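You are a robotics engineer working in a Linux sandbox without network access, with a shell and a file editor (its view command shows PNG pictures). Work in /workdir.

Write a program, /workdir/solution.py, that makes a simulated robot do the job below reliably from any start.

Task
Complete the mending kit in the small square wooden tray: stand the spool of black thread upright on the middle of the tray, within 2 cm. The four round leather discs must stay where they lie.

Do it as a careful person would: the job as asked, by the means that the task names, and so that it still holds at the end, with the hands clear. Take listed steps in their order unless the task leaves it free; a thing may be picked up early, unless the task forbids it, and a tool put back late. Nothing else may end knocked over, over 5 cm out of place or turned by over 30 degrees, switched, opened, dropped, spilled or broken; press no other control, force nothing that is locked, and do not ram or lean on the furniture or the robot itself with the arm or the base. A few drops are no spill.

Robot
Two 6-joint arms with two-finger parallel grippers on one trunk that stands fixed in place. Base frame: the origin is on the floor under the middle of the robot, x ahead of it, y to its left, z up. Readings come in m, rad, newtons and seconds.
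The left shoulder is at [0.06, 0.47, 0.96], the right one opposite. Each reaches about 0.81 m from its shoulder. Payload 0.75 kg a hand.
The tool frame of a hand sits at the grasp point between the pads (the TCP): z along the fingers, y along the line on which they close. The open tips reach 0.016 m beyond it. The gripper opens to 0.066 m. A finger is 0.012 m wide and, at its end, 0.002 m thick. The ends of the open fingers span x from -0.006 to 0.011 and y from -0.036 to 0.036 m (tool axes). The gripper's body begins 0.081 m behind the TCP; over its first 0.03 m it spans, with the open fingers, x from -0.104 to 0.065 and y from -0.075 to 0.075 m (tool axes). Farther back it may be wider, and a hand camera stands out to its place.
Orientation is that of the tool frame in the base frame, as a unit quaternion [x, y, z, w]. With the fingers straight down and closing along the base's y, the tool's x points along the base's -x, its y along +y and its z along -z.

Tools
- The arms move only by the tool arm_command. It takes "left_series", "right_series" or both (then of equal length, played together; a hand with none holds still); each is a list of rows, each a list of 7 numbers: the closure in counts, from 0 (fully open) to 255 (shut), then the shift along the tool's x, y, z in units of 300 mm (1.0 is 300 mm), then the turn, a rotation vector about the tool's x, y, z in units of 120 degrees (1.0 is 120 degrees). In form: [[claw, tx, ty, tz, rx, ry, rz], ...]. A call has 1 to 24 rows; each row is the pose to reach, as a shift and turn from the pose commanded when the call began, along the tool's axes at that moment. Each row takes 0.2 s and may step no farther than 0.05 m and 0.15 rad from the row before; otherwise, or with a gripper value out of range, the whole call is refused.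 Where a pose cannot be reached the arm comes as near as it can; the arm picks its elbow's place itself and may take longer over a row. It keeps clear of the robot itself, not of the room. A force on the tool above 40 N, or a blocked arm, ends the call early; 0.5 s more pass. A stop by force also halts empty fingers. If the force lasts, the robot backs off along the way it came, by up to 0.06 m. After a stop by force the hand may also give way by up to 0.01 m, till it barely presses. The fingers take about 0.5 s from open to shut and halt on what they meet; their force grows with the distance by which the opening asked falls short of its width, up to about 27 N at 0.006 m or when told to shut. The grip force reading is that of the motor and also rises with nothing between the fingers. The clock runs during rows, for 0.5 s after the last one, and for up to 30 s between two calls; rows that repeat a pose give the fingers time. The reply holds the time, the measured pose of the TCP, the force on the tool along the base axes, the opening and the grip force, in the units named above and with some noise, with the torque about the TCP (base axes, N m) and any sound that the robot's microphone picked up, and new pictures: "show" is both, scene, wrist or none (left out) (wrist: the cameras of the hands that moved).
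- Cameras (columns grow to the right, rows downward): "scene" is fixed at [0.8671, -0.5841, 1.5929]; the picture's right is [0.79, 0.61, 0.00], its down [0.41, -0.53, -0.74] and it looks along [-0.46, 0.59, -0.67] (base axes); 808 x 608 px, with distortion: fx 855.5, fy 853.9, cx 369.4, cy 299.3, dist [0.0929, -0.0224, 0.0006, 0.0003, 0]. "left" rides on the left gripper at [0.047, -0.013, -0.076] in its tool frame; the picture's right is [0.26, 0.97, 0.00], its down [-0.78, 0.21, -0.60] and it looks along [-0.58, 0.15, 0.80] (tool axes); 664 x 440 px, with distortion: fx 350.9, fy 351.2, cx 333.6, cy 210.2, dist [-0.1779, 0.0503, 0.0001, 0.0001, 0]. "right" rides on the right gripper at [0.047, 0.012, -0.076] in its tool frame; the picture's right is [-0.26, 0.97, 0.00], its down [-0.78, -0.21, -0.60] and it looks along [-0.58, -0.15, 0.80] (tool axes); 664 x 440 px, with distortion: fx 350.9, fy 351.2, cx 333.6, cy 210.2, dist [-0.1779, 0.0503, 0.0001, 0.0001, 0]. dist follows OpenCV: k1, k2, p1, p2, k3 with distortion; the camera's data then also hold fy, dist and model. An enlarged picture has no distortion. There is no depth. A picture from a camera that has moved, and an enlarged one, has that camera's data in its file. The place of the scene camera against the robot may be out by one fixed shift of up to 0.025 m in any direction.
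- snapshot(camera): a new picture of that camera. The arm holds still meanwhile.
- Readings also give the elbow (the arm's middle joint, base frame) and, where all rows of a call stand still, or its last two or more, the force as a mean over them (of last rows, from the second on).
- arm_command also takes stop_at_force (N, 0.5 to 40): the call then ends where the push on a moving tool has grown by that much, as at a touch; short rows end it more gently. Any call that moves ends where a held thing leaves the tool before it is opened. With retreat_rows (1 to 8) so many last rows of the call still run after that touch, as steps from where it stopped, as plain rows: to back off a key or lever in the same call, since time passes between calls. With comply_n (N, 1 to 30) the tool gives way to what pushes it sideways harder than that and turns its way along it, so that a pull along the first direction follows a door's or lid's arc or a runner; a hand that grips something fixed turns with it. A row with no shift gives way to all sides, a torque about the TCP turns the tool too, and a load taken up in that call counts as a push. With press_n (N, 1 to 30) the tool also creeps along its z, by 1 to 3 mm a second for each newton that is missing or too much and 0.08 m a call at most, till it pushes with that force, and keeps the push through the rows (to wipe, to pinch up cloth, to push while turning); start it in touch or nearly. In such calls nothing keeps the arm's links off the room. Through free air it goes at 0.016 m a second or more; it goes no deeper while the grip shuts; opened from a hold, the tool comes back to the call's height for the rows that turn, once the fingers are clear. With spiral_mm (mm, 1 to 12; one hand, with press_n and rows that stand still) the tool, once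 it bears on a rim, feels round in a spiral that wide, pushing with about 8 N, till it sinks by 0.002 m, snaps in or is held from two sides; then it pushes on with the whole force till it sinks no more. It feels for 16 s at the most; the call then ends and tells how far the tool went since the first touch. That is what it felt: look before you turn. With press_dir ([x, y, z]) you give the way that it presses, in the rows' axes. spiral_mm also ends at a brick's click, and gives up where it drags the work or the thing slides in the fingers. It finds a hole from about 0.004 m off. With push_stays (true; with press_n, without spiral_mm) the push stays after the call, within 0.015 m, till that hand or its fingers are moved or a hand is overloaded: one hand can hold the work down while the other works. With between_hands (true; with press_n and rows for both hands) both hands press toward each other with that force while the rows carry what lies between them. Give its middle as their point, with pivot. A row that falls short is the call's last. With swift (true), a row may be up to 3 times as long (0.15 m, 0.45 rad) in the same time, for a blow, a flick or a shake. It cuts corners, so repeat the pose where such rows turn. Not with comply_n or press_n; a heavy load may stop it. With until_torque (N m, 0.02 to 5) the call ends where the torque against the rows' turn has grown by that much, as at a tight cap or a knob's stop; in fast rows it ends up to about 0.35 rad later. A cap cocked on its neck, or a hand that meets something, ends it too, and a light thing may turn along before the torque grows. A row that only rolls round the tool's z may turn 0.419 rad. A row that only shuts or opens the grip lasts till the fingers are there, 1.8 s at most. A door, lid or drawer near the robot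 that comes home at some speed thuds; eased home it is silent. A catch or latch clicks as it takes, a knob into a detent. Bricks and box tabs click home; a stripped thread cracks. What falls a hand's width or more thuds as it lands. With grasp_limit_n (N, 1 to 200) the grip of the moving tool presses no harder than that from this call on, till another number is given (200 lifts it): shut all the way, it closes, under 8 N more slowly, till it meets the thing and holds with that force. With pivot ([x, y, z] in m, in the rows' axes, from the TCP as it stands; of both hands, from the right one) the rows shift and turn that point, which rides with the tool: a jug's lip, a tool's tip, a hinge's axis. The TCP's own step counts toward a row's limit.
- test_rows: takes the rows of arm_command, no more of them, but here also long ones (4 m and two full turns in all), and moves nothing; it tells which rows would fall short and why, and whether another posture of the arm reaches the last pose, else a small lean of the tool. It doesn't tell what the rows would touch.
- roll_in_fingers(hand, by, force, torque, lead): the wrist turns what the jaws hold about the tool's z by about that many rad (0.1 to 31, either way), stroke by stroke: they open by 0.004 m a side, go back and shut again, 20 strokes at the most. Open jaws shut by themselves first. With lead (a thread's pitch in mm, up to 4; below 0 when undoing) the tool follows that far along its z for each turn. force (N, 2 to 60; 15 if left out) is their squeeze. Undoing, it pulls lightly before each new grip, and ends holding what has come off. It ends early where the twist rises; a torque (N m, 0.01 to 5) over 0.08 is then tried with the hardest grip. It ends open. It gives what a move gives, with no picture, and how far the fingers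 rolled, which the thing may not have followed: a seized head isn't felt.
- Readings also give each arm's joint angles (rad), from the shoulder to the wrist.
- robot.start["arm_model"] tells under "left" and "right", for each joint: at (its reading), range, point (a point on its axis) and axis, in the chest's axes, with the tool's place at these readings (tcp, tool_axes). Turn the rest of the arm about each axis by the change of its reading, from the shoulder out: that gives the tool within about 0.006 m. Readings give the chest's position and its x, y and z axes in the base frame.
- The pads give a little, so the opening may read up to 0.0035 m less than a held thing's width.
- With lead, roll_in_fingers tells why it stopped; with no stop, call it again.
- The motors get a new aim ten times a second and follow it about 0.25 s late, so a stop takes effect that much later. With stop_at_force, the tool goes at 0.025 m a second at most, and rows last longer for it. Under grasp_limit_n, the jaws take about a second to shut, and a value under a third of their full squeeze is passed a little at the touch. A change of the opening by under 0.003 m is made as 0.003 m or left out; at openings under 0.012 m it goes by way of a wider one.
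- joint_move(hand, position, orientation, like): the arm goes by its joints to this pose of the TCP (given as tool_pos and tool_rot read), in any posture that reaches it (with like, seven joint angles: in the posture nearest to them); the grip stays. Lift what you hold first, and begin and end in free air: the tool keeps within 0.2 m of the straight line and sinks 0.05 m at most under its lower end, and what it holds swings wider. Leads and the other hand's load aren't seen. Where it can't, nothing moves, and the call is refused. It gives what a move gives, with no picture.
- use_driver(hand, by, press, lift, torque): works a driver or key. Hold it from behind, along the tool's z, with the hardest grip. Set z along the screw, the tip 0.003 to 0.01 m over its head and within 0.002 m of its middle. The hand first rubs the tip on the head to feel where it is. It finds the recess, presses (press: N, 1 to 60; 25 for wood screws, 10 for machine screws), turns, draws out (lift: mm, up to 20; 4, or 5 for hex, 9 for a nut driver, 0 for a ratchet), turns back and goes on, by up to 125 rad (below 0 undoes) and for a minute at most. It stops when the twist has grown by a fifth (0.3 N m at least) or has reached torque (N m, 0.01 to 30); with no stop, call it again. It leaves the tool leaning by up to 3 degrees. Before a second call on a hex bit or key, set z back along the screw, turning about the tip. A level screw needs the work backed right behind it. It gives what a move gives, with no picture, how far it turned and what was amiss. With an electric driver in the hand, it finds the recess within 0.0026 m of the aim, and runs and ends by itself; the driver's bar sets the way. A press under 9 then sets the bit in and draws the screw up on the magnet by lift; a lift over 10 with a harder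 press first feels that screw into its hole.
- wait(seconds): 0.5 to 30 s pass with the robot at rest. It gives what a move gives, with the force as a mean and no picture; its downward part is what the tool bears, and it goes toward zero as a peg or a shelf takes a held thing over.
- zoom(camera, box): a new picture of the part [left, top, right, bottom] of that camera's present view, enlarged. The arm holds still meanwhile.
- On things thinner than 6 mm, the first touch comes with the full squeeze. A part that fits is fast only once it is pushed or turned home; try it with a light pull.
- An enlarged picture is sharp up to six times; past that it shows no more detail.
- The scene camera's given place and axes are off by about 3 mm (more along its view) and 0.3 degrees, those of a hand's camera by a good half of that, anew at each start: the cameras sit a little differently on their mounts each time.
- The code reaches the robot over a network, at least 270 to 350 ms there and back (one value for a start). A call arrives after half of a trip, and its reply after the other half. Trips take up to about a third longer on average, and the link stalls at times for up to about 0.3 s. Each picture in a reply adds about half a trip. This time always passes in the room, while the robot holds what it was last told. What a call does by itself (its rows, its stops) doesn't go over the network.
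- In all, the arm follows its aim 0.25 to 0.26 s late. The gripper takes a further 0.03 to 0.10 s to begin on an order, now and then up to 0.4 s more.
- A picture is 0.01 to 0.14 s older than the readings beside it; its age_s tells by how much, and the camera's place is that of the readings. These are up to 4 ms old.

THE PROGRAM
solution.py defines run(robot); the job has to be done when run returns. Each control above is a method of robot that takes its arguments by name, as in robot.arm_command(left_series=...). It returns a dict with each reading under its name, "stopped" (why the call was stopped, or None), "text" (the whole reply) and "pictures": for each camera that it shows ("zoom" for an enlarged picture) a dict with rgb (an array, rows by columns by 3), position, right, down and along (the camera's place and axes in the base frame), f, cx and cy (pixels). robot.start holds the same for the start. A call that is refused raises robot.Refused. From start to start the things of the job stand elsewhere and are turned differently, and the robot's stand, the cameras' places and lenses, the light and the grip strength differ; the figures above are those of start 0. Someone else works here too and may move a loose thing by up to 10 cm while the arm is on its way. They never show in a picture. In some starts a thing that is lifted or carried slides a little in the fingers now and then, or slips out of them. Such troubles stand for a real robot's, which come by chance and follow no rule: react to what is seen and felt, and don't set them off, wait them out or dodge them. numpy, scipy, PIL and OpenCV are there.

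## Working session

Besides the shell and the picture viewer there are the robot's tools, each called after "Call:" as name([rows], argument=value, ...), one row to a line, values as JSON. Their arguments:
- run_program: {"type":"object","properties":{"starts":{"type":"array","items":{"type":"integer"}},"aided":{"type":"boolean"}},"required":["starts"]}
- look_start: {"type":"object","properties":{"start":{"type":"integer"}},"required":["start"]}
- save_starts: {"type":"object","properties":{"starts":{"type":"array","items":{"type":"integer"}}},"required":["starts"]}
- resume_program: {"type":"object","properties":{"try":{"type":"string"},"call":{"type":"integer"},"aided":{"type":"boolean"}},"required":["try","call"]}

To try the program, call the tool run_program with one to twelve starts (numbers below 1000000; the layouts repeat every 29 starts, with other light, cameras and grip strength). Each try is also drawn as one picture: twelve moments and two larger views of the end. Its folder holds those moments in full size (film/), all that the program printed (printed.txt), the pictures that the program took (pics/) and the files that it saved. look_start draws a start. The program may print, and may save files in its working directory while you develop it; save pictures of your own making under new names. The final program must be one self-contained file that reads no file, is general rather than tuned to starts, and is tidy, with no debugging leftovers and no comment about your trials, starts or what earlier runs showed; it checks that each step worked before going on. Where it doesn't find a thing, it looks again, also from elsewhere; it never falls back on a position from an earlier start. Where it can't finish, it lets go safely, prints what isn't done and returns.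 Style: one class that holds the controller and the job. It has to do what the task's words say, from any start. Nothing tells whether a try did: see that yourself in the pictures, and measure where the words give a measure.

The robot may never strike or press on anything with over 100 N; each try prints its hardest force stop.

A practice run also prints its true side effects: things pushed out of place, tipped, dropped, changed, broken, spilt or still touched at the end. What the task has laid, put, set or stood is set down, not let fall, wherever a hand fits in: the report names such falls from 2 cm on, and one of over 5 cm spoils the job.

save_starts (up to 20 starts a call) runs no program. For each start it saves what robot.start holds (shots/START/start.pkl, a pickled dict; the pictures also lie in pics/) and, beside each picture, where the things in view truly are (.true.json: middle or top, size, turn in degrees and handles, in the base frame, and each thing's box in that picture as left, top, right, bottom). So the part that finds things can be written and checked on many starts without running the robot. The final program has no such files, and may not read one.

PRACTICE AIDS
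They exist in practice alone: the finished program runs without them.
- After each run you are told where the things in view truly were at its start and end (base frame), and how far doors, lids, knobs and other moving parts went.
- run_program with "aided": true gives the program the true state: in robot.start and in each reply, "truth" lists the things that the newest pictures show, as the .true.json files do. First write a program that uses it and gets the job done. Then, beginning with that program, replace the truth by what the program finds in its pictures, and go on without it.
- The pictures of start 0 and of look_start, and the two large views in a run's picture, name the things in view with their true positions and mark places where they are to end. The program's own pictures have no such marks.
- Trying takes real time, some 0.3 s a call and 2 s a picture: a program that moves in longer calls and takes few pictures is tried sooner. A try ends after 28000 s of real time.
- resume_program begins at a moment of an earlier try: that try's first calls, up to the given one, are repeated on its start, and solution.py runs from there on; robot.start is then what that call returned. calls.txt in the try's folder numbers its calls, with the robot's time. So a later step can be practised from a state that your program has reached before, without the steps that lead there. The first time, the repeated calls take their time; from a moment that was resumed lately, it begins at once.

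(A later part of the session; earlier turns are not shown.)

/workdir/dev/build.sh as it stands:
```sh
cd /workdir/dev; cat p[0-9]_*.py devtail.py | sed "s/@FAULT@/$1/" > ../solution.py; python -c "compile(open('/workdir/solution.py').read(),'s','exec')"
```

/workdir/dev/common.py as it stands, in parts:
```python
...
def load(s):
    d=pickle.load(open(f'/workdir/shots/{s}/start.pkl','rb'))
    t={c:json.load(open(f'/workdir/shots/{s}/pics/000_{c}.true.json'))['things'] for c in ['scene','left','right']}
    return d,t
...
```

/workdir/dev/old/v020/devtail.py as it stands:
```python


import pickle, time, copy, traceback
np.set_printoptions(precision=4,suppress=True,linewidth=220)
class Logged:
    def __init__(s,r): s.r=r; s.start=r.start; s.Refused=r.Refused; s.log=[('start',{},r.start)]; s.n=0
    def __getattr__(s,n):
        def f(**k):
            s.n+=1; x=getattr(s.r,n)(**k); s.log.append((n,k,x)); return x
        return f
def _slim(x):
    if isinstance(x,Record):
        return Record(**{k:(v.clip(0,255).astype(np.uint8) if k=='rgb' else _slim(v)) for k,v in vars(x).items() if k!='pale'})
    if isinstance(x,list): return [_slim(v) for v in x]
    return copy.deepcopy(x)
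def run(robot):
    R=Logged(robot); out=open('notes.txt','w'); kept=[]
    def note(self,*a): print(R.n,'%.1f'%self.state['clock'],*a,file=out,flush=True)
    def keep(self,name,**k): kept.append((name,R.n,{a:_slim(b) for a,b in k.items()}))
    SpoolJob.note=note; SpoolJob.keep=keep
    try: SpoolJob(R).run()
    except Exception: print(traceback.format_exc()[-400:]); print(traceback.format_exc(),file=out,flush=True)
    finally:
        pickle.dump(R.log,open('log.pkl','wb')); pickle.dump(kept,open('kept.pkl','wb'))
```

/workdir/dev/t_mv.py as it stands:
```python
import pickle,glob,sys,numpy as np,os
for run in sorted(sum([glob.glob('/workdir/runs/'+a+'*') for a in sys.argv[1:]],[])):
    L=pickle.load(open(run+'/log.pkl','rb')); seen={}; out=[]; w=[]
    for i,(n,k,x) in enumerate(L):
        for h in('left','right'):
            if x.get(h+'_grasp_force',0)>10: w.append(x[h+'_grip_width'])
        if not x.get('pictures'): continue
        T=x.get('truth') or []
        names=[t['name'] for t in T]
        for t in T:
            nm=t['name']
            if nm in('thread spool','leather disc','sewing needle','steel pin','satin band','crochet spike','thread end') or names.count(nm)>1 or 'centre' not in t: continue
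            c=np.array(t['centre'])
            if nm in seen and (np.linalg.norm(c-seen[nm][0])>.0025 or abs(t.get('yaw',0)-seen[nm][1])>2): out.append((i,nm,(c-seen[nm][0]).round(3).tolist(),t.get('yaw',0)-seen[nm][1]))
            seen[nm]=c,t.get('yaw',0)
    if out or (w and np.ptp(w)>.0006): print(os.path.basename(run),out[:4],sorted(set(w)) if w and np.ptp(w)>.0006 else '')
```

Call:
run_program(starts=[20022,20023,20024,20025,20026,20027,20028,20029,20030])

```text
start 20022: the program ran to its end; ended at 100 s after 47 calls; force stops 0; side effects: none; picture: runs/027_start20022/film.png
truly, at the start (base frame, m): thread spool middle [0.672, -0.14, 0.778], turned -158.0 degrees; wooden tray top [0.463, -0.011, 0.754], turned 114.0 degrees; leather disc middle [0.427, 0.002, 0.756], turned 114.0 degrees; leather disc middle [0.476, 0.025, 0.756], turned 114.0 degrees; wooden tray middle [0.463, -0.011, 0.756], turned 114.0 degrees; leather disc middle [0.45, -0.047, 0.756], turned 114.0 degrees; leather disc middle [0.499, -0.025, 0.756], turned 114.0 degrees; yarn end middle [0.488, -0.092, 0.751]; banded yarn skein middle [0.605, -0.062, 0.774]; part-used yarn skein middle [0.572, -0.136, 0.769]; sewing needle middle [0.635, -0.197, 0.842], turned 130.0 degrees; thread end middle [0.659, -0.224, 0.835]; pincushion middle [0.653, -0.216, 0.816], turned 130.0 degrees; clear lid middle [0.578, -0.304, 0.752], turned 85.0 degrees; stem glass middle [0.653, -0.216, 0.795], turned -90.0 degrees
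truly, at the end (base frame, m): thread spool middle [0.455, -0.006, 0.782], turned -163.0 degrees; wooden tray top [0.463, -0.011, 0.754], turned 114.0 degrees; satin band middle [0.572, -0.471, 0.77], its own corners [[0.561, -0.415, 0.789], [0.557, -0.508, 0.789], [0.587, -0.517, 0.75], [0.58, -0.429, 0.789]], 26% lying open; satin band middle [0.602, -0.452, 0.77], its own corners [[0.587, -0.409, 0.75], [0.589, -0.488, 0.789], [0.621, -0.493, 0.789], [0.618, -0.417, 0.789]], 29% lying open; masked display head middle [0.716, -0.562, 0.91], turned -90.0 degrees; clear lid middle [0.578, -0.304, 0.752], turned 85.0 degrees; clear box middle [0.655, -0.35, 0.79], turned 96.0 degrees
Done: the spool stands 10 mm from the middle of the tray.

start 20023: the program ran to its end; ended at 158 s after 85 calls; force stops 0; side effects: none; picture: runs/027_start20023/film.png
truly, at the start (base frame, m): thread spool middle [0.645, 0.148, 0.778], turned 74.0 degrees; wooden tray top [0.638, -0.089, 0.754], turned -126.0 degrees; fringe trim middle [0.54, 0.6, 0.764]; wool needle middle [0.513, 0.074, 0.751], turned -157.0 degrees; crochet hood middle [0.673, 0.624, 0.756], its own corners [[0.684, 0.512, 0.76], [0.755, 0.68, 0.758], [0.67, 0.728, 0.752], [0.605, 0.629, 0.758]], 100% lying open
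truly, at the end (base frame, m): thread spool middle [0.639, -0.089, 0.782], turned 14.0 degrees; wooden tray top [0.638, -0.089, 0.754], turned -126.0 degrees; fringed eye patch middle [0.437, 0.336, 0.752], its own corners [[0.393, 0.218, 0.752], [0.568, 0.32, 0.752], [0.495, 0.446, 0.752], [0.306, 0.363, 0.752]], 100% lying open; fringe trim middle [0.54, 0.6, 0.764]
Done: the spool stands 1 mm from the middle of the tray.

start 20024: the program ran to its end; ended at 87 s after 46 calls; force stops 0; side effects: none; picture: runs/027_start20024/film.png
truly, at the start (base frame, m): thread spool middle [0.653, -0.123, 0.778], turned 134.0 degrees; wooden tray top [0.432, -0.023, 0.754], turned -70.0 degrees; leather disc middle [0.397, -0.007, 0.756], turned -70.0 degrees; yarn end middle [0.481, -0.215, 0.751]; leather disc middle [0.448, 0.011, 0.756], turned -70.0 degrees; wooden tray middle [0.432, -0.023, 0.756], turned -70.0 degrees; leather disc middle [0.416, -0.058, 0.756], turned -70.0 degrees; leather disc middle [0.467, -0.039, 0.756], turned -70.0 degrees; banded yarn skein middle [0.543, -0.111, 0.774]; part-used yarn skein middle [0.571, -0.187, 0.769]; sewing needle middle [0.66, -0.185, 0.842], turned 175.0 degrees; sewing needle middle [0.671, -0.2, 0.845], turned 175.0 degrees; steel pin middle [0.686, -0.2, 0.845], turned 175.0 degrees; steel pin middle [0.69, -0.2, 0.845], turned 175.0 degrees; steel pin middle [0.694, -0.197, 0.84], turned 175.0 degrees; wool needle middle [0.569, 0.053, 0.751], turned 113.0 degrees
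truly, at the end (base frame, m): thread spool middle [0.432, -0.02, 0.782], turned 91.0 degrees; wooden tray top [0.432, -0.023, 0.754], turned -70.0 degrees; yarn end middle [0.481, -0.215, 0.751]
Done: the spool stands 3 mm from the middle of the tray.

start 20025: the program ran to its end; ended at 87 s after 45 calls; force stops 0; side effects: none; picture: runs/027_start20025/film.png
truly, at the start (base frame, m): thread spool middle [0.675, -0.12, 0.778], turned -169.0 degrees; wooden tray top [0.467, 0.079, 0.754], turned 146.0 degrees; leather disc middle [0.429, 0.072, 0.756], turned 146.0 degrees; leather disc middle [0.46, 0.116, 0.756], turned 146.0 degrees; wooden tray middle [0.467, 0.079, 0.756], turned 146.0 degrees; leather disc middle [0.474, 0.041, 0.756], turned 146.0 degrees; leather disc middle [0.505, 0.086, 0.756], turned 146.0 degrees; yarn end middle [0.488, -0.092, 0.751]; banded yarn skein middle [0.605, -0.062, 0.774]; part-used yarn skein middle [0.572, -0.136, 0.769]; satin band middle [0.572, -0.471, 0.77], its own corners [[0.561, -0.415, 0.789], [0.557, -0.508, 0.789], [0.587, -0.517, 0.75], [0.58, -0.429, 0.789]], 26% lying open; count key middle [0.515, -1.043, 0.775], slid to -0.0 (shut 0.0, open 0.002); masked display head middle [0.716, -0.562, 0.91], turned -90.0 degrees
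truly, at the end (base frame, m): thread spool middle [0.467, 0.079, 0.782], turned -139.0 degrees; wooden tray top [0.467, 0.079, 0.754], turned 146.0 degrees; satin band middle [0.572, -0.471, 0.77], its own corners [[0.561, -0.415, 0.789], [0.557, -0.508, 0.789], [0.587, -0.517, 0.75], [0.58, -0.429, 0.789]], 26% lying open; satin band middle [0.602, -0.452, 0.77], its own corners [[0.587, -0.409, 0.75], [0.589, -0.488, 0.789], [0.621, -0.493, 0.789], [0.618, -0.417, 0.789]], 29% lying open; masked display head middle [0.716, -0.562, 0.91], turned -90.0 degrees; clear lid middle [0.578, -0.304, 0.752], turned 85.0 degrees; clear box middle [0.655, -0.35, 0.79], turned 96.0 degrees; steel pin middle [0.643, -0.226, 0.845], turned 130.0 degrees; sewing needle middle [0.633, -0.216, 0.845], turned 130.0 degrees
truly, parts that move: count key slides from 0 (shut) to 2 (open) mm: -0 at the start, -0 to -0 on the way, -0 at the end
Done: the spool stands 0 mm from the middle of the tray.

start 20026: the program ran to its end; ended at 88 s after 46 calls; force stops 0; side effects: none; picture: runs/027_start20026/film.png
truly, at the start (base frame, m): thread spool middle [0.641, -0.092, 0.778], turned 150.0 degrees; wooden tray top [0.441, 0.002, 0.754], turned 31.0 degrees; leather disc middle [0.403, 0.011, 0.756], turned 31.0 degrees; leather disc middle [0.45, 0.039, 0.756], turned 31.0 degrees; wooden tray middle [0.441, 0.002, 0.756], turned 31.0 degrees; leather disc middle [0.431, -0.035, 0.756], turned 31.0 degrees; leather disc middle [0.478, -0.007, 0.756], turned 31.0 degrees; yarn end middle [0.481, -0.215, 0.751]; banded yarn skein middle [0.543, -0.111, 0.774]; part-used yarn skein middle [0.571, -0.187, 0.769]; wool needle middle [0.569, 0.053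, 0.751], turned 113.0 degrees; sewing needle middle [0.66, -0.185, 0.842], turned 175.0 degrees; sewing needle middle [0.671, -0.2, 0.845], turned 175.0 degrees; yarn skein middle [0.61, -0.03, 0.77]; yarn tangle middle [0.635, -0.157, 0.762]; pincushion middle [0.685, -0.186, 0.816], turned 175.0 degrees
truly, at the end (base frame, m): thread spool middle [0.442, 0.004, 0.782], turned 114.0 degrees; wooden tray top [0.441, 0.002, 0.754], turned 31.0 degrees; yarn end middle [0.481, -0.215, 0.751]
Done: the spool stands 2 mm from the middle of the tray.

start 20027: the program ran to its end; ended at 85 s after 46 calls; force stops 0; side effects: none; picture: runs/027_start20027/film.png
truly, at the start (base frame, m): thread spool middle [0.614, 0.129, 0.778], turned -139.0 degrees; wooden tray top [0.411, 0.005, 0.754], turned -55.0 degrees; leather disc middle [0.404, -0.033, 0.756], turned -55.0 degrees; leather disc middle [0.373, 0.012, 0.756], turned -55.0 degrees; wooden tray middle [0.411, 0.005, 0.756], turned -55.0 degrees; leather disc middle [0.448, -0.002, 0.756], turned -55.0 degrees; leather disc middle [0.418, 0.043, 0.756], turned -55.0 degrees; yarn end middle [0.551, -0.074, 0.751]; banded yarn skein middle [0.613, 0.031, 0.774]; part-used yarn skein middle [0.642, -0.045, 0.769]; sewing needle middle [0.73, -0.044, 0.842], turned 175.0 degrees; sewing needle middle [0.742, -0.059, 0.845], turned 175.0 degrees; wool needle middle [0.639, 0.194, 0.751], turned 113.0 degrees; steel pin middle [0.756, -0.059, 0.845], turned 175.0 degrees; yarn tangle middle [0.706, -0.015, 0.762]
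truly, at the end (base frame, m): thread spool middle [0.412, 0.003, 0.782], turned -160.0 degrees; wooden tray top [0.411, 0.005, 0.754], turned -55.0 degrees
Done: the spool stands 3 mm from the middle of the tray.

start 20028: the program ran to its end; ended at 159 s after 86 calls; force stops 0; side effects: none; picture: runs/027_start20028/film.png
truly, at the start (base frame, m): thread spool middle [0.658, 0.146, 0.778], turned -120.0 degrees; wooden tray top [0.684, -0.171, 0.754], turned 41.0 degrees; fringe trim middle [0.54, 0.6, 0.764]; leather disc middle [0.646, -0.168, 0.756], turned 41.0 degrees; wool needle middle [0.513, 0.074, 0.751], turned -157.0 degrees; leather disc middle [0.681, -0.209, 0.756], turned 41.0 degrees; wooden tray middle [0.684, -0.171, 0.756], turned 41.0 degrees; leather disc middle [0.686, -0.132, 0.756], turned 41.0 degrees; leather disc middle [0.722, -0.173, 0.756], turned 41.0 degrees; yarn skein middle [0.596, 0.114, 0.77]; crochet hood middle [0.673, 0.624, 0.756], its own corners [[0.684, 0.512, 0.76], [0.755, 0.68, 0.758], [0.67, 0.728, 0.752], [0.605, 0.629, 0.758]], 100% lying open; banded yarn skein middle [0.676, 0.047, 0.774]
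truly, at the end (base frame, m): thread spool middle [0.685, -0.168, 0.782], turned -141.0 degrees; wooden tray top [0.684, -0.17, 0.754], turned 41.0 degrees; fringed eye patch middle [0.437, 0.336, 0.752], its own corners [[0.393, 0.217, 0.752], [0.568, 0.32, 0.752], [0.495, 0.446, 0.752], [0.306, 0.363, 0.752]], 100% lying open; fringe trim middle [0.54, 0.6, 0.764]
Done: the spool stands 2 mm from the middle of the tray.

start 20029: the program ran to its end; ended at 87 s after 46 calls; force stops 0; side effects: none; picture: runs/027_start20029/film.png
truly, at the start (base frame, m): thread spool middle [0.675, -0.136, 0.778], turned -107.0 degrees; wooden tray top [0.496, 0.032, 0.754], turned -106.0 degrees; leather disc middle [0.463, 0.013, 0.756], turned -106.0 degrees; leather disc middle [0.477, 0.065, 0.756], turned -106.0 degrees; yarn end middle [0.488, -0.092, 0.751]; wooden tray middle [0.496, 0.032, 0.756], turned -106.0 degrees; sewing needle middle [0.633, -0.216, 0.845], turned 130.0 degrees; sewing needle middle [0.635, -0.197, 0.842], turned 130.0 degrees; part-used yarn skein middle [0.572, -0.136, 0.769]; leather disc middle [0.515, -0.001, 0.756], turned -106.0 degrees; leather disc middle [0.529, 0.051, 0.756], turned -106.0 degrees; steel pin middle [0.643, -0.226, 0.845], turned 130.0 degrees; thread end middle [0.659, -0.224, 0.835]; banded yarn skein middle [0.605, -0.062, 0.774]; pincushion middle [0.653, -0.216, 0.816], turned 130.0 degrees; stem glass middle [0.653, -0.216, 0.795], turned -90.0 degrees
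truly, at the end (base frame, m): thread spool middle [0.498, 0.035, 0.782], turned -74.0 degrees; wooden tray top [0.496, 0.032, 0.754], turned -106.0 degrees; satin band middle [0.572, -0.471, 0.77], its own corners [[0.561, -0.415, 0.789], [0.557, -0.508, 0.789], [0.587, -0.517, 0.75], [0.58, -0.429, 0.789]], 26% lying open; satin band middle [0.602, -0.452, 0.77], its own corners [[0.587, -0.409, 0.75], [0.589, -0.488, 0.789], [0.621, -0.493, 0.789], [0.618, -0.417, 0.789]], 29% lying open; masked display head middle [0.716, -0.562, 0.91], turned -90.0 degrees; clear lid middle [0.578, -0.304, 0.752], turned 85.0 degrees; clear box middle [0.655, -0.35, 0.79], turned 96.0 degrees
Done: the spool stands 4 mm from the middle of the tray.

start 20030: the program ran to its end; ended at 84 s after 46 calls; force stops 0; side effects: none; picture: runs/027_start20030/film.png
truly, at the start (base frame, m): thread spool middle [0.629, -0.107, 0.778], turned -36.0 degrees; wooden tray top [0.494, 0.02, 0.754], turned 127.0 degrees; yarn end middle [0.481, -0.215, 0.751]; banded yarn skein middle [0.542, -0.111, 0.774]; part-used yarn skein middle [0.571, -0.187, 0.769]; leather disc middle [0.456, 0.025, 0.756], turned 127.0 degrees; sewing needle middle [0.66, -0.185, 0.842], turned 175.0 degrees; leather disc middle [0.488, -0.018, 0.756], turned 127.0 degrees; leather disc middle [0.499, 0.058, 0.756], turned 127.0 degrees; sewing needle middle [0.671, -0.2, 0.845], turned 175.0 degrees; wooden tray middle [0.494, 0.02, 0.756], turned 127.0 degrees; steel pin middle [0.685, -0.2, 0.845], turned 175.0 degrees; steel pin middle [0.69, -0.2, 0.845], turned 175.0 degrees; yarn tangle middle [0.635, -0.157, 0.762]; thread end middle [0.695, -0.187, 0.835]; leather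 disc middle [0.531, 0.015, 0.756], turned 127.0 degrees
truly, at the end (base frame, m): thread spool middle [0.493, 0.024, 0.782], turned -3.0 degrees; wooden tray top [0.494, 0.02, 0.754], turned 127.0 degrees; yarn end middle [0.481, -0.215, 0.751]
Done: the spool stands 4 mm from the middle of the tray.
```

Call:
run_program(starts=[20031,20032,20033,20034,20035,20036,20037,20038])

```text
start 20031: the program ran to its end; ended at 88 s after 46 calls; force stops 0; side effects: none; picture: runs/028_start20031/film.png
truly, at the start (base frame, m): thread spool middle [0.68, -0.144, 0.778], turned -140.0 degrees; wooden tray top [0.509, -0.016, 0.754], turned 131.0 degrees; yarn end middle [0.516, -0.25, 0.751]; leather disc middle [0.471, -0.013, 0.756], turned 131.0 degrees; leather disc middle [0.512, 0.023, 0.756], turned 131.0 degrees; banded yarn skein middle [0.578, -0.146, 0.774]; leather disc middle [0.506, -0.054, 0.756], turned 131.0 degrees; wooden tray middle [0.509, -0.016, 0.756], turned 131.0 degrees; part-used yarn skein middle [0.606, -0.222, 0.769]; leather disc middle [0.547, -0.018, 0.756], turned 131.0 degrees; sewing needle middle [0.695, -0.22, 0.842], turned 175.0 degrees; wool needle middle [0.604, 0.018, 0.751], turned 113.0 degrees; yarn tangle middle [0.67, -0.192, 0.762]; yarn skein middle [0.645, -0.066, 0.77]; pincushion middle [0.72, -0.221, 0.816], turned 175.0 degrees; thread end middle [0.731, -0.222, 0.835]
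truly, at the end (base frame, m): thread spool middle [0.51, -0.014, 0.782], turned -86.0 degrees; wooden tray top [0.509, -0.016, 0.754], turned 131.0 degrees; yarn end middle [0.516, -0.25, 0.751]
Done: the spool stands 1 mm from the middle of the tray.

start 20032: the program ran to its end; ended at 92 s after 47 calls; force stops 0; side effects: none; picture: runs/028_start20032/film.png
truly, at the start (base frame, m): thread spool middle [0.58, -0.217, 0.778], turned 112.0 degrees; wooden tray top [0.478, 0.038, 0.754], turned 168.0 degrees; leather disc middle [0.446, 0.017, 0.756], turned 168.0 degrees; leather disc middle [0.457, 0.07, 0.756], turned 168.0 degrees; wooden tray middle [0.478, 0.038, 0.756], turned 168.0 degrees; leather disc middle [0.499, 0.006, 0.756], turned 168.0 degrees; leather disc middle [0.51, 0.059, 0.756], turned 168.0 degrees; yarn end middle [0.488, -0.092, 0.751]; sewing needle middle [0.633, -0.216, 0.845], turned 130.0 degrees; steel pin middle [0.643, -0.226, 0.845], turned 130.0 degrees; part-used yarn skein middle [0.572, -0.136, 0.769]; thread end middle [0.659, -0.224, 0.835]; clear lid middle [0.578, -0.304, 0.752], turned 85.0 degrees; pincushion middle [0.653, -0.216, 0.816], turned 130.0 degrees; stem glass middle [0.653, -0.216, 0.795], turned -90.0 degrees; banded yarn skein middle [0.605, -0.062, 0.774]
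truly, at the end (base frame, m): thread spool middle [0.478, 0.041, 0.782], turned 130.0 degrees; wooden tray top [0.478, 0.038, 0.754], turned 168.0 degrees; satin band middle [0.572, -0.471, 0.77], its own corners [[0.561, -0.415, 0.789], [0.557, -0.508, 0.789], [0.587, -0.517, 0.75], [0.58, -0.429, 0.789]], 26% lying open; satin band middle [0.602, -0.452, 0.77], its own corners [[0.587, -0.409, 0.75], [0.589, -0.488, 0.789], [0.621, -0.493, 0.789], [0.618, -0.417, 0.789]], 29% lying open; masked display head middle [0.716, -0.562, 0.91], turned -90.0 degrees; clear lid middle [0.578, -0.304, 0.752], turned 85.0 degrees; clear box middle [0.655, -0.35, 0.79], turned 96.0 degrees
Done: the spool stands 3 mm from the middle of the tray.

start 20033: the program ran to its end; ended at 87 s after 45 calls; force stops 0; side effects: none; picture: runs/028_start20033/film.png
truly, at the start (base frame, m): thread spool middle [0.674, -0.215, 0.778], turned 133.0 degrees; wooden tray top [0.484, -0.008, 0.754], turned 115.0 degrees; yarn end middle [0.488, -0.192, 0.751]; part-used yarn skein middle [0.572, -0.236, 0.769]; leather disc middle [0.448, 0.005, 0.756], turned 115.0 degrees; pincushion middle [0.653, -0.316, 0.816], turned 130.0 degrees; banded yarn skein middle [0.605, -0.162, 0.774]; leather disc middle [0.497, 0.028, 0.756], turned 115.0 degrees; wooden tray middle [0.484, -0.008, 0.756], turned 115.0 degrees; leather disc middle [0.471, -0.044, 0.756], turned 115.0 degrees; stem glass middle [0.653, -0.316, 0.795], turned -90.0 degrees; yarn tangle middle [0.638, -0.26, 0.762]; clear lid middle [0.578, -0.403, 0.752], turned 85.0 degrees; leather disc middle [0.52, -0.021, 0.756], turned 115.0 degrees; clear box middle [0.655, -0.45, 0.79], turned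 96.0 degrees
truly, at the end (base frame, m): thread spool middle [0.484, -0.006, 0.782], turned 137.0 degrees; wooden tray top [0.484, -0.008, 0.754], turned 115.0 degrees; satin band middle [0.572, -0.571, 0.77], its own corners [[0.561, -0.515, 0.789], [0.557, -0.608, 0.789], [0.587, -0.617, 0.75], [0.581, -0.529, 0.789]], 26% lying open; clear lid middle [0.578, -0.403, 0.752], turned 85.0 degrees; satin band middle [0.602, -0.552, 0.77], its own corners [[0.587, -0.509, 0.75], [0.589, -0.588, 0.789], [0.621, -0.593, 0.789], [0.618, -0.517, 0.789]], 29% lying open; clear box middle [0.655, -0.45, 0.79], turned 96.0 degrees; pincushion middle [0.653, -0.316, 0.816], turned 130.0 degrees; crochet spike middle [0.643, -0.441, 0.763]
Done: the spool stands 2 mm from the middle of the tray.

start 20034: the program ran to its end; ended at 162 s after 86 calls; force stops 0; side effects: none; picture: runs/028_start20034/film.png
truly, at the start (base frame, m): thread spool middle [0.658, 0.146, 0.778], turned -120.0 degrees; wooden tray top [0.684, -0.15, 0.754], turned 74.0 degrees; fringe trim middle [0.54, 0.6, 0.764]; wool needle middle [0.513, 0.074, 0.751], turned -157.0 degrees
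truly, at the end (base frame, m): thread spool middle [0.686, -0.148, 0.782], turned -168.0 degrees; wooden tray top [0.685, -0.15, 0.754], turned 74.0 degrees; fringed eye patch middle [0.437, 0.336, 0.752], its own corners [[0.393, 0.217, 0.752], [0.568, 0.32, 0.752], [0.495, 0.446, 0.752], [0.306, 0.363, 0.752]], 100% lying open; fringe trim middle [0.54, 0.6, 0.764]
Done: the spool stands 2 mm from the middle of the tray.

start 20035: the program ran to its end; ended at 88 s after 46 calls; force stops 0; side effects: none; picture: runs/028_start20035/film.png
truly, at the start (base frame, m): thread spool middle [0.653, -0.195, 0.778], turned -32.0 degrees; wooden tray top [0.469, 0.026, 0.754], turned 51.0 degrees; yarn end middle [0.516, -0.18, 0.751]; part-used yarn skein middle [0.606, -0.152, 0.769]; sewing needle middle [0.707, -0.165, 0.845], turned 175.0 degrees; sewing needle middle [0.695, -0.15, 0.842], turned 175.0 degrees; steel pin middle [0.721, -0.165, 0.845], turned 175.0 degrees; leather disc middle [0.431, 0.022, 0.756], turned 51.0 degrees; banded yarn skein middle [0.578, -0.075, 0.774]; leather disc middle [0.465, 0.064, 0.756], turned 51.0 degrees; thread end middle [0.731, -0.152, 0.835]; wooden tray middle [0.469, 0.026, 0.756], turned 51.0 degrees; pincushion middle [0.72, -0.15, 0.816], turned 175.0 degrees; leather disc middle [0.473, -0.012, 0.756], turned 51.0 degrees; clear lid middle [0.729, -0.266, 0.752], turned 130.0 degrees; stem glass middle [0.72, -0.15, 0.795], turned -45.0 degrees
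truly, at the end (base frame, m): thread spool middle [0.47, 0.029, 0.782], turned 23.0 degrees; wooden tray top [0.469, 0.026, 0.754], turned 51.0 degrees
Done: the spool stands 2 mm from the middle of the tray.

start 20036: the program ran to its end; ended at 91 s after 46 calls; force stops 0; side effects: none; picture: runs/028_start20036/film.png
truly, at the start (base frame, m): thread spool middle [0.676, -0.127, 0.778], turned 150.0 degrees; wooden tray top [0.476, -0.043, 0.754], turned -127.0 degrees; leather disc middle [0.47, -0.005, 0.756], turned -127.0 degrees; leather disc middle [0.438, -0.049, 0.756], turned -127.0 degrees; yarn end middle [0.516, -0.25, 0.751]; wooden tray middle [0.476, -0.043, 0.756], turned -127.0 degrees; leather disc middle [0.514, -0.038, 0.756], turned -127.0 degrees; leather disc middle [0.481, -0.081, 0.756], turned -127.0 degrees; part-used yarn skein middle [0.606, -0.222, 0.769]; banded yarn skein middle [0.578, -0.146, 0.774]; sewing needle middle [0.695, -0.22, 0.842], turned 175.0 degrees; wool needle middle [0.604, 0.018, 0.751], turned 113.0 degrees; pincushion middle [0.72, -0.221, 0.816], turned 175.0 degrees; yarn tangle middle [0.67, -0.192, 0.762]; stem glass middle [0.72, -0.221, 0.795], turned -45.0 degrees; yarn skein middle [0.645, -0.066, 0.77]
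truly, at the end (base frame, m): thread spool middle [0.477, -0.041, 0.782], turned 102.0 degrees; wooden tray top [0.476, -0.043, 0.754], turned -127.0 degrees; yarn end middle [0.516, -0.25, 0.751]
Done: the spool stands 2 mm from the middle of the tray.

start 20037: the program ran to its end; ended at 97 s after 50 calls; force stops 4, the hardest at 40 N; side effects: none; picture: runs/028_start20037/film.png
truly, at the start (base frame, m): thread spool middle [0.671, -0.112, 0.778], turned 175.0 degrees; wooden tray top [0.475, 0.092, 0.754], turned 40.0 degrees; leather disc middle [0.437, 0.095, 0.756], turned 40.0 degrees; wooden tray middle [0.475, 0.092, 0.756], turned 40.0 degrees; leather disc middle [0.478, 0.13, 0.756], turned 40.0 degrees; leather disc middle [0.472, 0.054, 0.756], turned 40.0 degrees; leather disc middle [0.513, 0.089, 0.756], turned 40.0 degrees; sewing needle middle [0.633, -0.216, 0.845], turned 130.0 degrees; yarn end middle [0.488, -0.092, 0.751]; sewing needle middle [0.635, -0.197, 0.842], turned 130.0 degrees; part-used yarn skein middle [0.572, -0.136, 0.769]; thread end middle [0.659, -0.224, 0.835]; pincushion middle [0.653, -0.216, 0.816], turned 130.0 degrees; clear lid middle [0.578, -0.304, 0.752], turned 85.0 degrees; stem glass middle [0.653, -0.216, 0.795], turned -90.0 degrees; banded yarn skein middle [0.605, -0.062, 0.774]
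truly, at the end (base frame, m): thread spool middle [0.478, 0.097, 0.782], turned -154.0 degrees; wooden tray top [0.475, 0.092, 0.754], turned 40.0 degrees; satin band middle [0.572, -0.471, 0.77], its own corners [[0.561, -0.415, 0.789], [0.557, -0.508, 0.789], [0.587, -0.517, 0.75], [0.58, -0.429, 0.789]], 26% lying open; satin band middle [0.602, -0.452, 0.77], its own corners [[0.587, -0.409, 0.75], [0.589, -0.488, 0.789], [0.621, -0.493, 0.789], [0.618, -0.417, 0.789]], 29% lying open; masked display head middle [0.716, -0.562, 0.91], turned -90.0 degrees; clear lid middle [0.578, -0.304, 0.752], turned 85.0 degrees; clear box middle [0.655, -0.35, 0.79], turned 96.0 degrees; sewing needle middle [0.633, -0.216, 0.845], turned 130.0 degrees
Done: the spool stands 5 mm from the middle of the tray.

start 20038: the program ran to its end; ended at 89 s after 46 calls; force stops 0; side effects: none; picture: runs/028_start20038/film.png
truly, at the start (base frame, m): thread spool middle [0.675, -0.116, 0.778], turned -34.0 degrees; wooden tray top [0.452, -0.091, 0.754], turned 142.0 degrees; yarn end middle [0.516, -0.25, 0.751]; part-used yarn skein middle [0.606, -0.222, 0.769]; banded yarn skein middle [0.578, -0.146, 0.774]; leather disc middle [0.457, -0.129, 0.756], turned 142.0 degrees; thread end middle [0.731, -0.222, 0.835]; pincushion middle [0.72, -0.221, 0.816], turned 175.0 degrees; stem glass middle [0.72, -0.221, 0.795], turned -45.0 degrees; yarn tangle middle [0.67, -0.192, 0.762]; leather disc middle [0.447, -0.053, 0.756], turned 142.0 degrees; wooden tray middle [0.452, -0.091, 0.756], turned 142.0 degrees; leather disc middle [0.49, -0.086, 0.756], turned 142.0 degrees; leather disc middle [0.414, -0.096, 0.756], turned 142.0 degrees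; clear lid middle [0.729, -0.336, 0.752], turned 130.0 degrees; yarn skein middle [0.645, -0.066, 0.77]
truly, at the end (base frame, m): thread spool middle [0.453, -0.088, 0.782], turned -82.0 degrees; wooden tray top [0.452, -0.091, 0.754], turned 142.0 degrees; yarn end middle [0.516, -0.25, 0.751]
Done: the spool stands 3 mm from the middle of the tray.
```

```bash
cd /workdir/runs/028_start20037; ls . film pics | tr '\n' ' ' | cut -c1-900; echo; sed -n '22,44p' calls.txt | cut -c1-170
```

```text
.: calls.txt film film.png pics printed.txt solution.py  film: 00_0s.png 01_9s.png 02_21s.png 03_29s.png 04_34s.png 05_47s.png 06_55s.png 07_67s.png 08_74s.png 09_79s.png 10_96s.png 11_97s.png  pics: 000_left.json 000_left.png 000_right.json 000_right.png 000_scene.json 000_scene.png 005_right.json 005_right.png 006_zoom.json 006_zoom.png 008_right.json 008_right.png 011_right.json 011_right.png 013_right.json 013_right.png 016_right.json 016_right.png 018_right.json 018_right.png 021_right.json 021_right.png 023_right.json 023_right.png 025_right.json 025_right.png 028_right.json 028_right.png 032_right.json 032_right.png 035_right.json 035_right.png 047_right.json 047_right.png 049_right.json 049_right.png 061_right.json 061_right.png 

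22 36.5 s arm_command
23 36.9 s snapshot
24 40.3 s arm_command
25 43.2 s arm_command
26 43.5 s snapshot
27 47.2 s arm_command
28 47.5 s snapshot
29 50.3 s arm_command
30 52.1 s arm_command
31 55.4 s arm_command
32 58.3 s arm_command
33 60.1 s arm_command
34 61.5 s arm_command
35 63.8 s arm_command
36 67.4 s arm_command
37 67.8 s snapshot
38 71.2 s arm_command
39 71.5 s snapshot
40 74.1 s arm_command
41 76.2 s arm_command
42 78.0 s arm_command
43 79.3 s arm_command
44 81.3 s arm_command
```

View /workdir/runs/028_start20037/film.png

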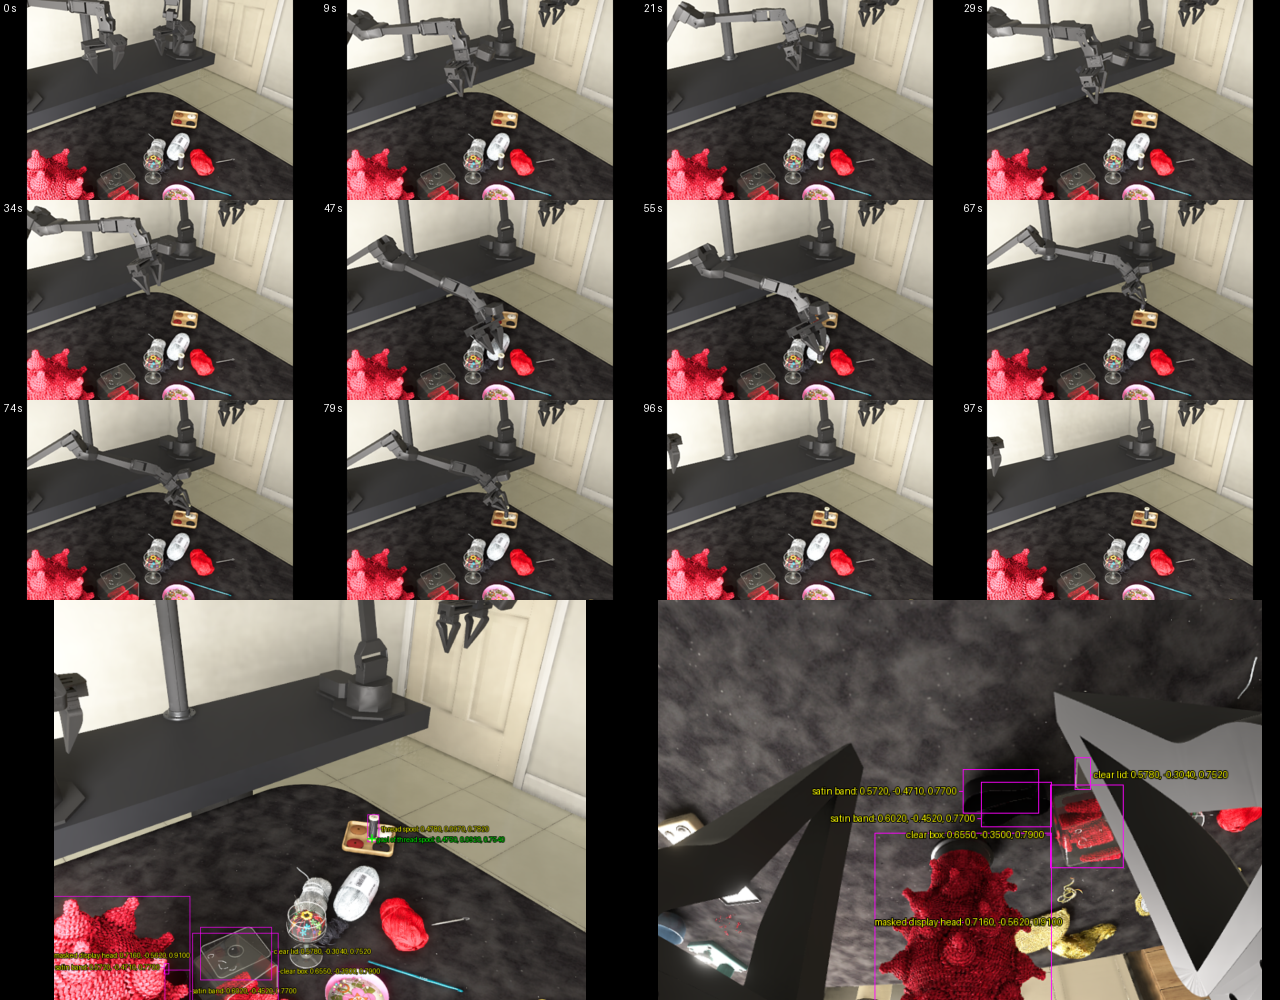

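```bash
cd /workdir/dev; cp ../solution.py old/final_d2ee.py; sh build.sh none
```

```text
(no output)
```

Call:
run_program(starts=[20037], aided=true)

```text
start 20037: the program ran to its end; ended at 97 s after 49 calls; force stops 4, the hardest at 40 N; side effects: none; picture: runs/029_start20037/film.png
truly, at the start (base frame, m): thread spool middle [0.671, -0.112, 0.778], turned 175.0 degrees; wooden tray top [0.475, 0.092, 0.754], turned 40.0 degrees; leather disc middle [0.437, 0.095, 0.756], turned 40.0 degrees; wooden tray middle [0.475, 0.092, 0.756], turned 40.0 degrees; leather disc middle [0.478, 0.13, 0.756], turned 40.0 degrees; leather disc middle [0.472, 0.054, 0.756], turned 40.0 degrees; leather disc middle [0.513, 0.089, 0.756], turned 40.0 degrees; sewing needle middle [0.633, -0.216, 0.845], turned 130.0 degrees; yarn end middle [0.488, -0.092, 0.751]; sewing needle middle [0.635, -0.197, 0.842], turned 130.0 degrees; part-used yarn skein middle [0.572, -0.136, 0.769]; thread end middle [0.659, -0.224, 0.835]; pincushion middle [0.653, -0.216, 0.816], turned 130.0 degrees; clear lid middle [0.578, -0.304, 0.752], turned 85.0 degrees; stem glass middle [0.653, -0.216, 0.795], turned -90.0 degrees; banded yarn skein middle [0.605, -0.062, 0.774]
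truly, at the end (base frame, m): thread spool middle [0.479, 0.095, 0.782], turned -155.0 degrees; wooden tray top [0.475, 0.092, 0.754], turned 40.0 degrees; satin band middle [0.572, -0.471, 0.77], its own corners [[0.561, -0.415, 0.789], [0.557, -0.508, 0.789], [0.587, -0.517, 0.75], [0.58, -0.429, 0.789]], 26% lying open; satin band middle [0.602, -0.452, 0.77], its own corners [[0.587, -0.409, 0.75], [0.589, -0.488, 0.789], [0.621, -0.493, 0.789], [0.618, -0.417, 0.789]], 29% lying open; masked display head middle [0.716, -0.562, 0.91], turned -90.0 degrees; clear lid middle [0.578, -0.304, 0.752], turned 85.0 degrees; clear box middle [0.655, -0.35, 0.79], turned 96.0 degrees; sewing needle middle [0.633, -0.216, 0.845], turned 130.0 degrees
Done: the spool stands 4 mm from the middle of the tray.
```

```bash
cd /workdir/dev; cp old/final_d2ee.py ../solution.py; md5sum ../solution.py; R=$(basename $(ls -d ../runs/029*)); grep -e STOP -e ' plan ' -e ' grip ' -e ' lift ' -e travel ../runs/$R/notes.txt | tail -12 | cut -c1-170; python t_mv.py 029; python - <<'E'
import pickle,glob
L=pickle.load(open(glob.glob('/workdir/runs/029*')[0]+'/log.pkl','rb'))
for i,(n,k,x) in enumerate(L):
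    if 29<=i<=37 and n=='arm_command': print(i,x['right_tool_pos'],x['right_force'],'elbow',x['right_joint angles'][3],x['stopped'])
E
```

```text
d2eeb506b0deaf53a7632fa4551b0909  ../solution.py
21 34.9 travel level 0.83
23 37.6 plan right lean 46.0 0.02 gap 0.012 None
24 41.6 travel level 0.83
30 53.4 grip 0.0161 26.6
30 53.4 lift [ 0.018 -0.018  0.06 ]
31 56.6 travel level 0.93
32 59.7 STOP [ 0.702  0.981  0.607 -0.426  0.927  0.604] [ 0.11  -0.082 -0.086  0.12   0.171 -0.155] [-11.6, -11.7, -1.5]
33 61.4 STOP [ 0.747  0.939  0.621 -0.424  0.92   0.593] [ 0.045 -0.042  0.014  0.002 -0.007 -0.011] [-15.7, -15.7, -2.5]
34 63.7 STOP [ 0.873  0.934  0.632 -0.372  0.929  0.541] [ 0.126 -0.005  0.011  0.052  0.009 -0.052] [12.0, 14.4, 4.3]
35 65.6 STOP [ 0.927  0.899  0.674 -0.353  0.92   0.518] [ 0.054 -0.035  0.042  0.019 -0.009 -0.023] [-17.9, -23.9, -5.4]
44 84.6 travel level 0.83
47 89.2 travel level 0.83
029_start20037 [(21, 'sewing pin', [-0.001, -0.005, 0.001], -155.0)] 
29 [0.6698, -0.1142, 0.8042] [-25.9, -20.8, 5.5] elbow 0.759 None
30 [0.67, -0.1143, 0.8041] [-7.7, -5.4, 4.0] elbow 0.759 None
31 [0.6866, -0.1342, 0.8567] [6.4, 4.8, -9.3] elbow 0.693 None
32 [0.6376, -0.0691, 0.9249] [-11.6, -11.7, -1.5] elbow 0.607 stopped in row 11 (right hand): the force on the tool passed its limit at 40 N (the readings are from after the stop); the commanded pose is now the measured one
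33 [0.6182, -0.0428, 0.9488] [-15.7, -15.7, -2.5] elbow 0.621 stopped in row 5 (right hand): the force on the tool passed its limit at 40 N (the readings are from after the stop); the commanded pose is now the measured one
34 [0.5523, 0.0269, 0.944] [12.0, 14.4, 4.3] elbow 0.632 stopped in row 8 (right hand): the force on the tool passed its limit at 40 N (the readings are from after the stop); the commanded pose is now the measured one
35 [0.5195, 0.051, 0.9507] [-17.9, -23.9, -5.4] elbow 0.674 stopped in row 6 (right hand): the force on the tool passed its limit at 40 N (the readings are from after the stop); the commanded pose is now the measured one
36 [0.4674, 0.09, 0.8587] [3.1, 6.6, 6.1] elbow 0.841 None
```

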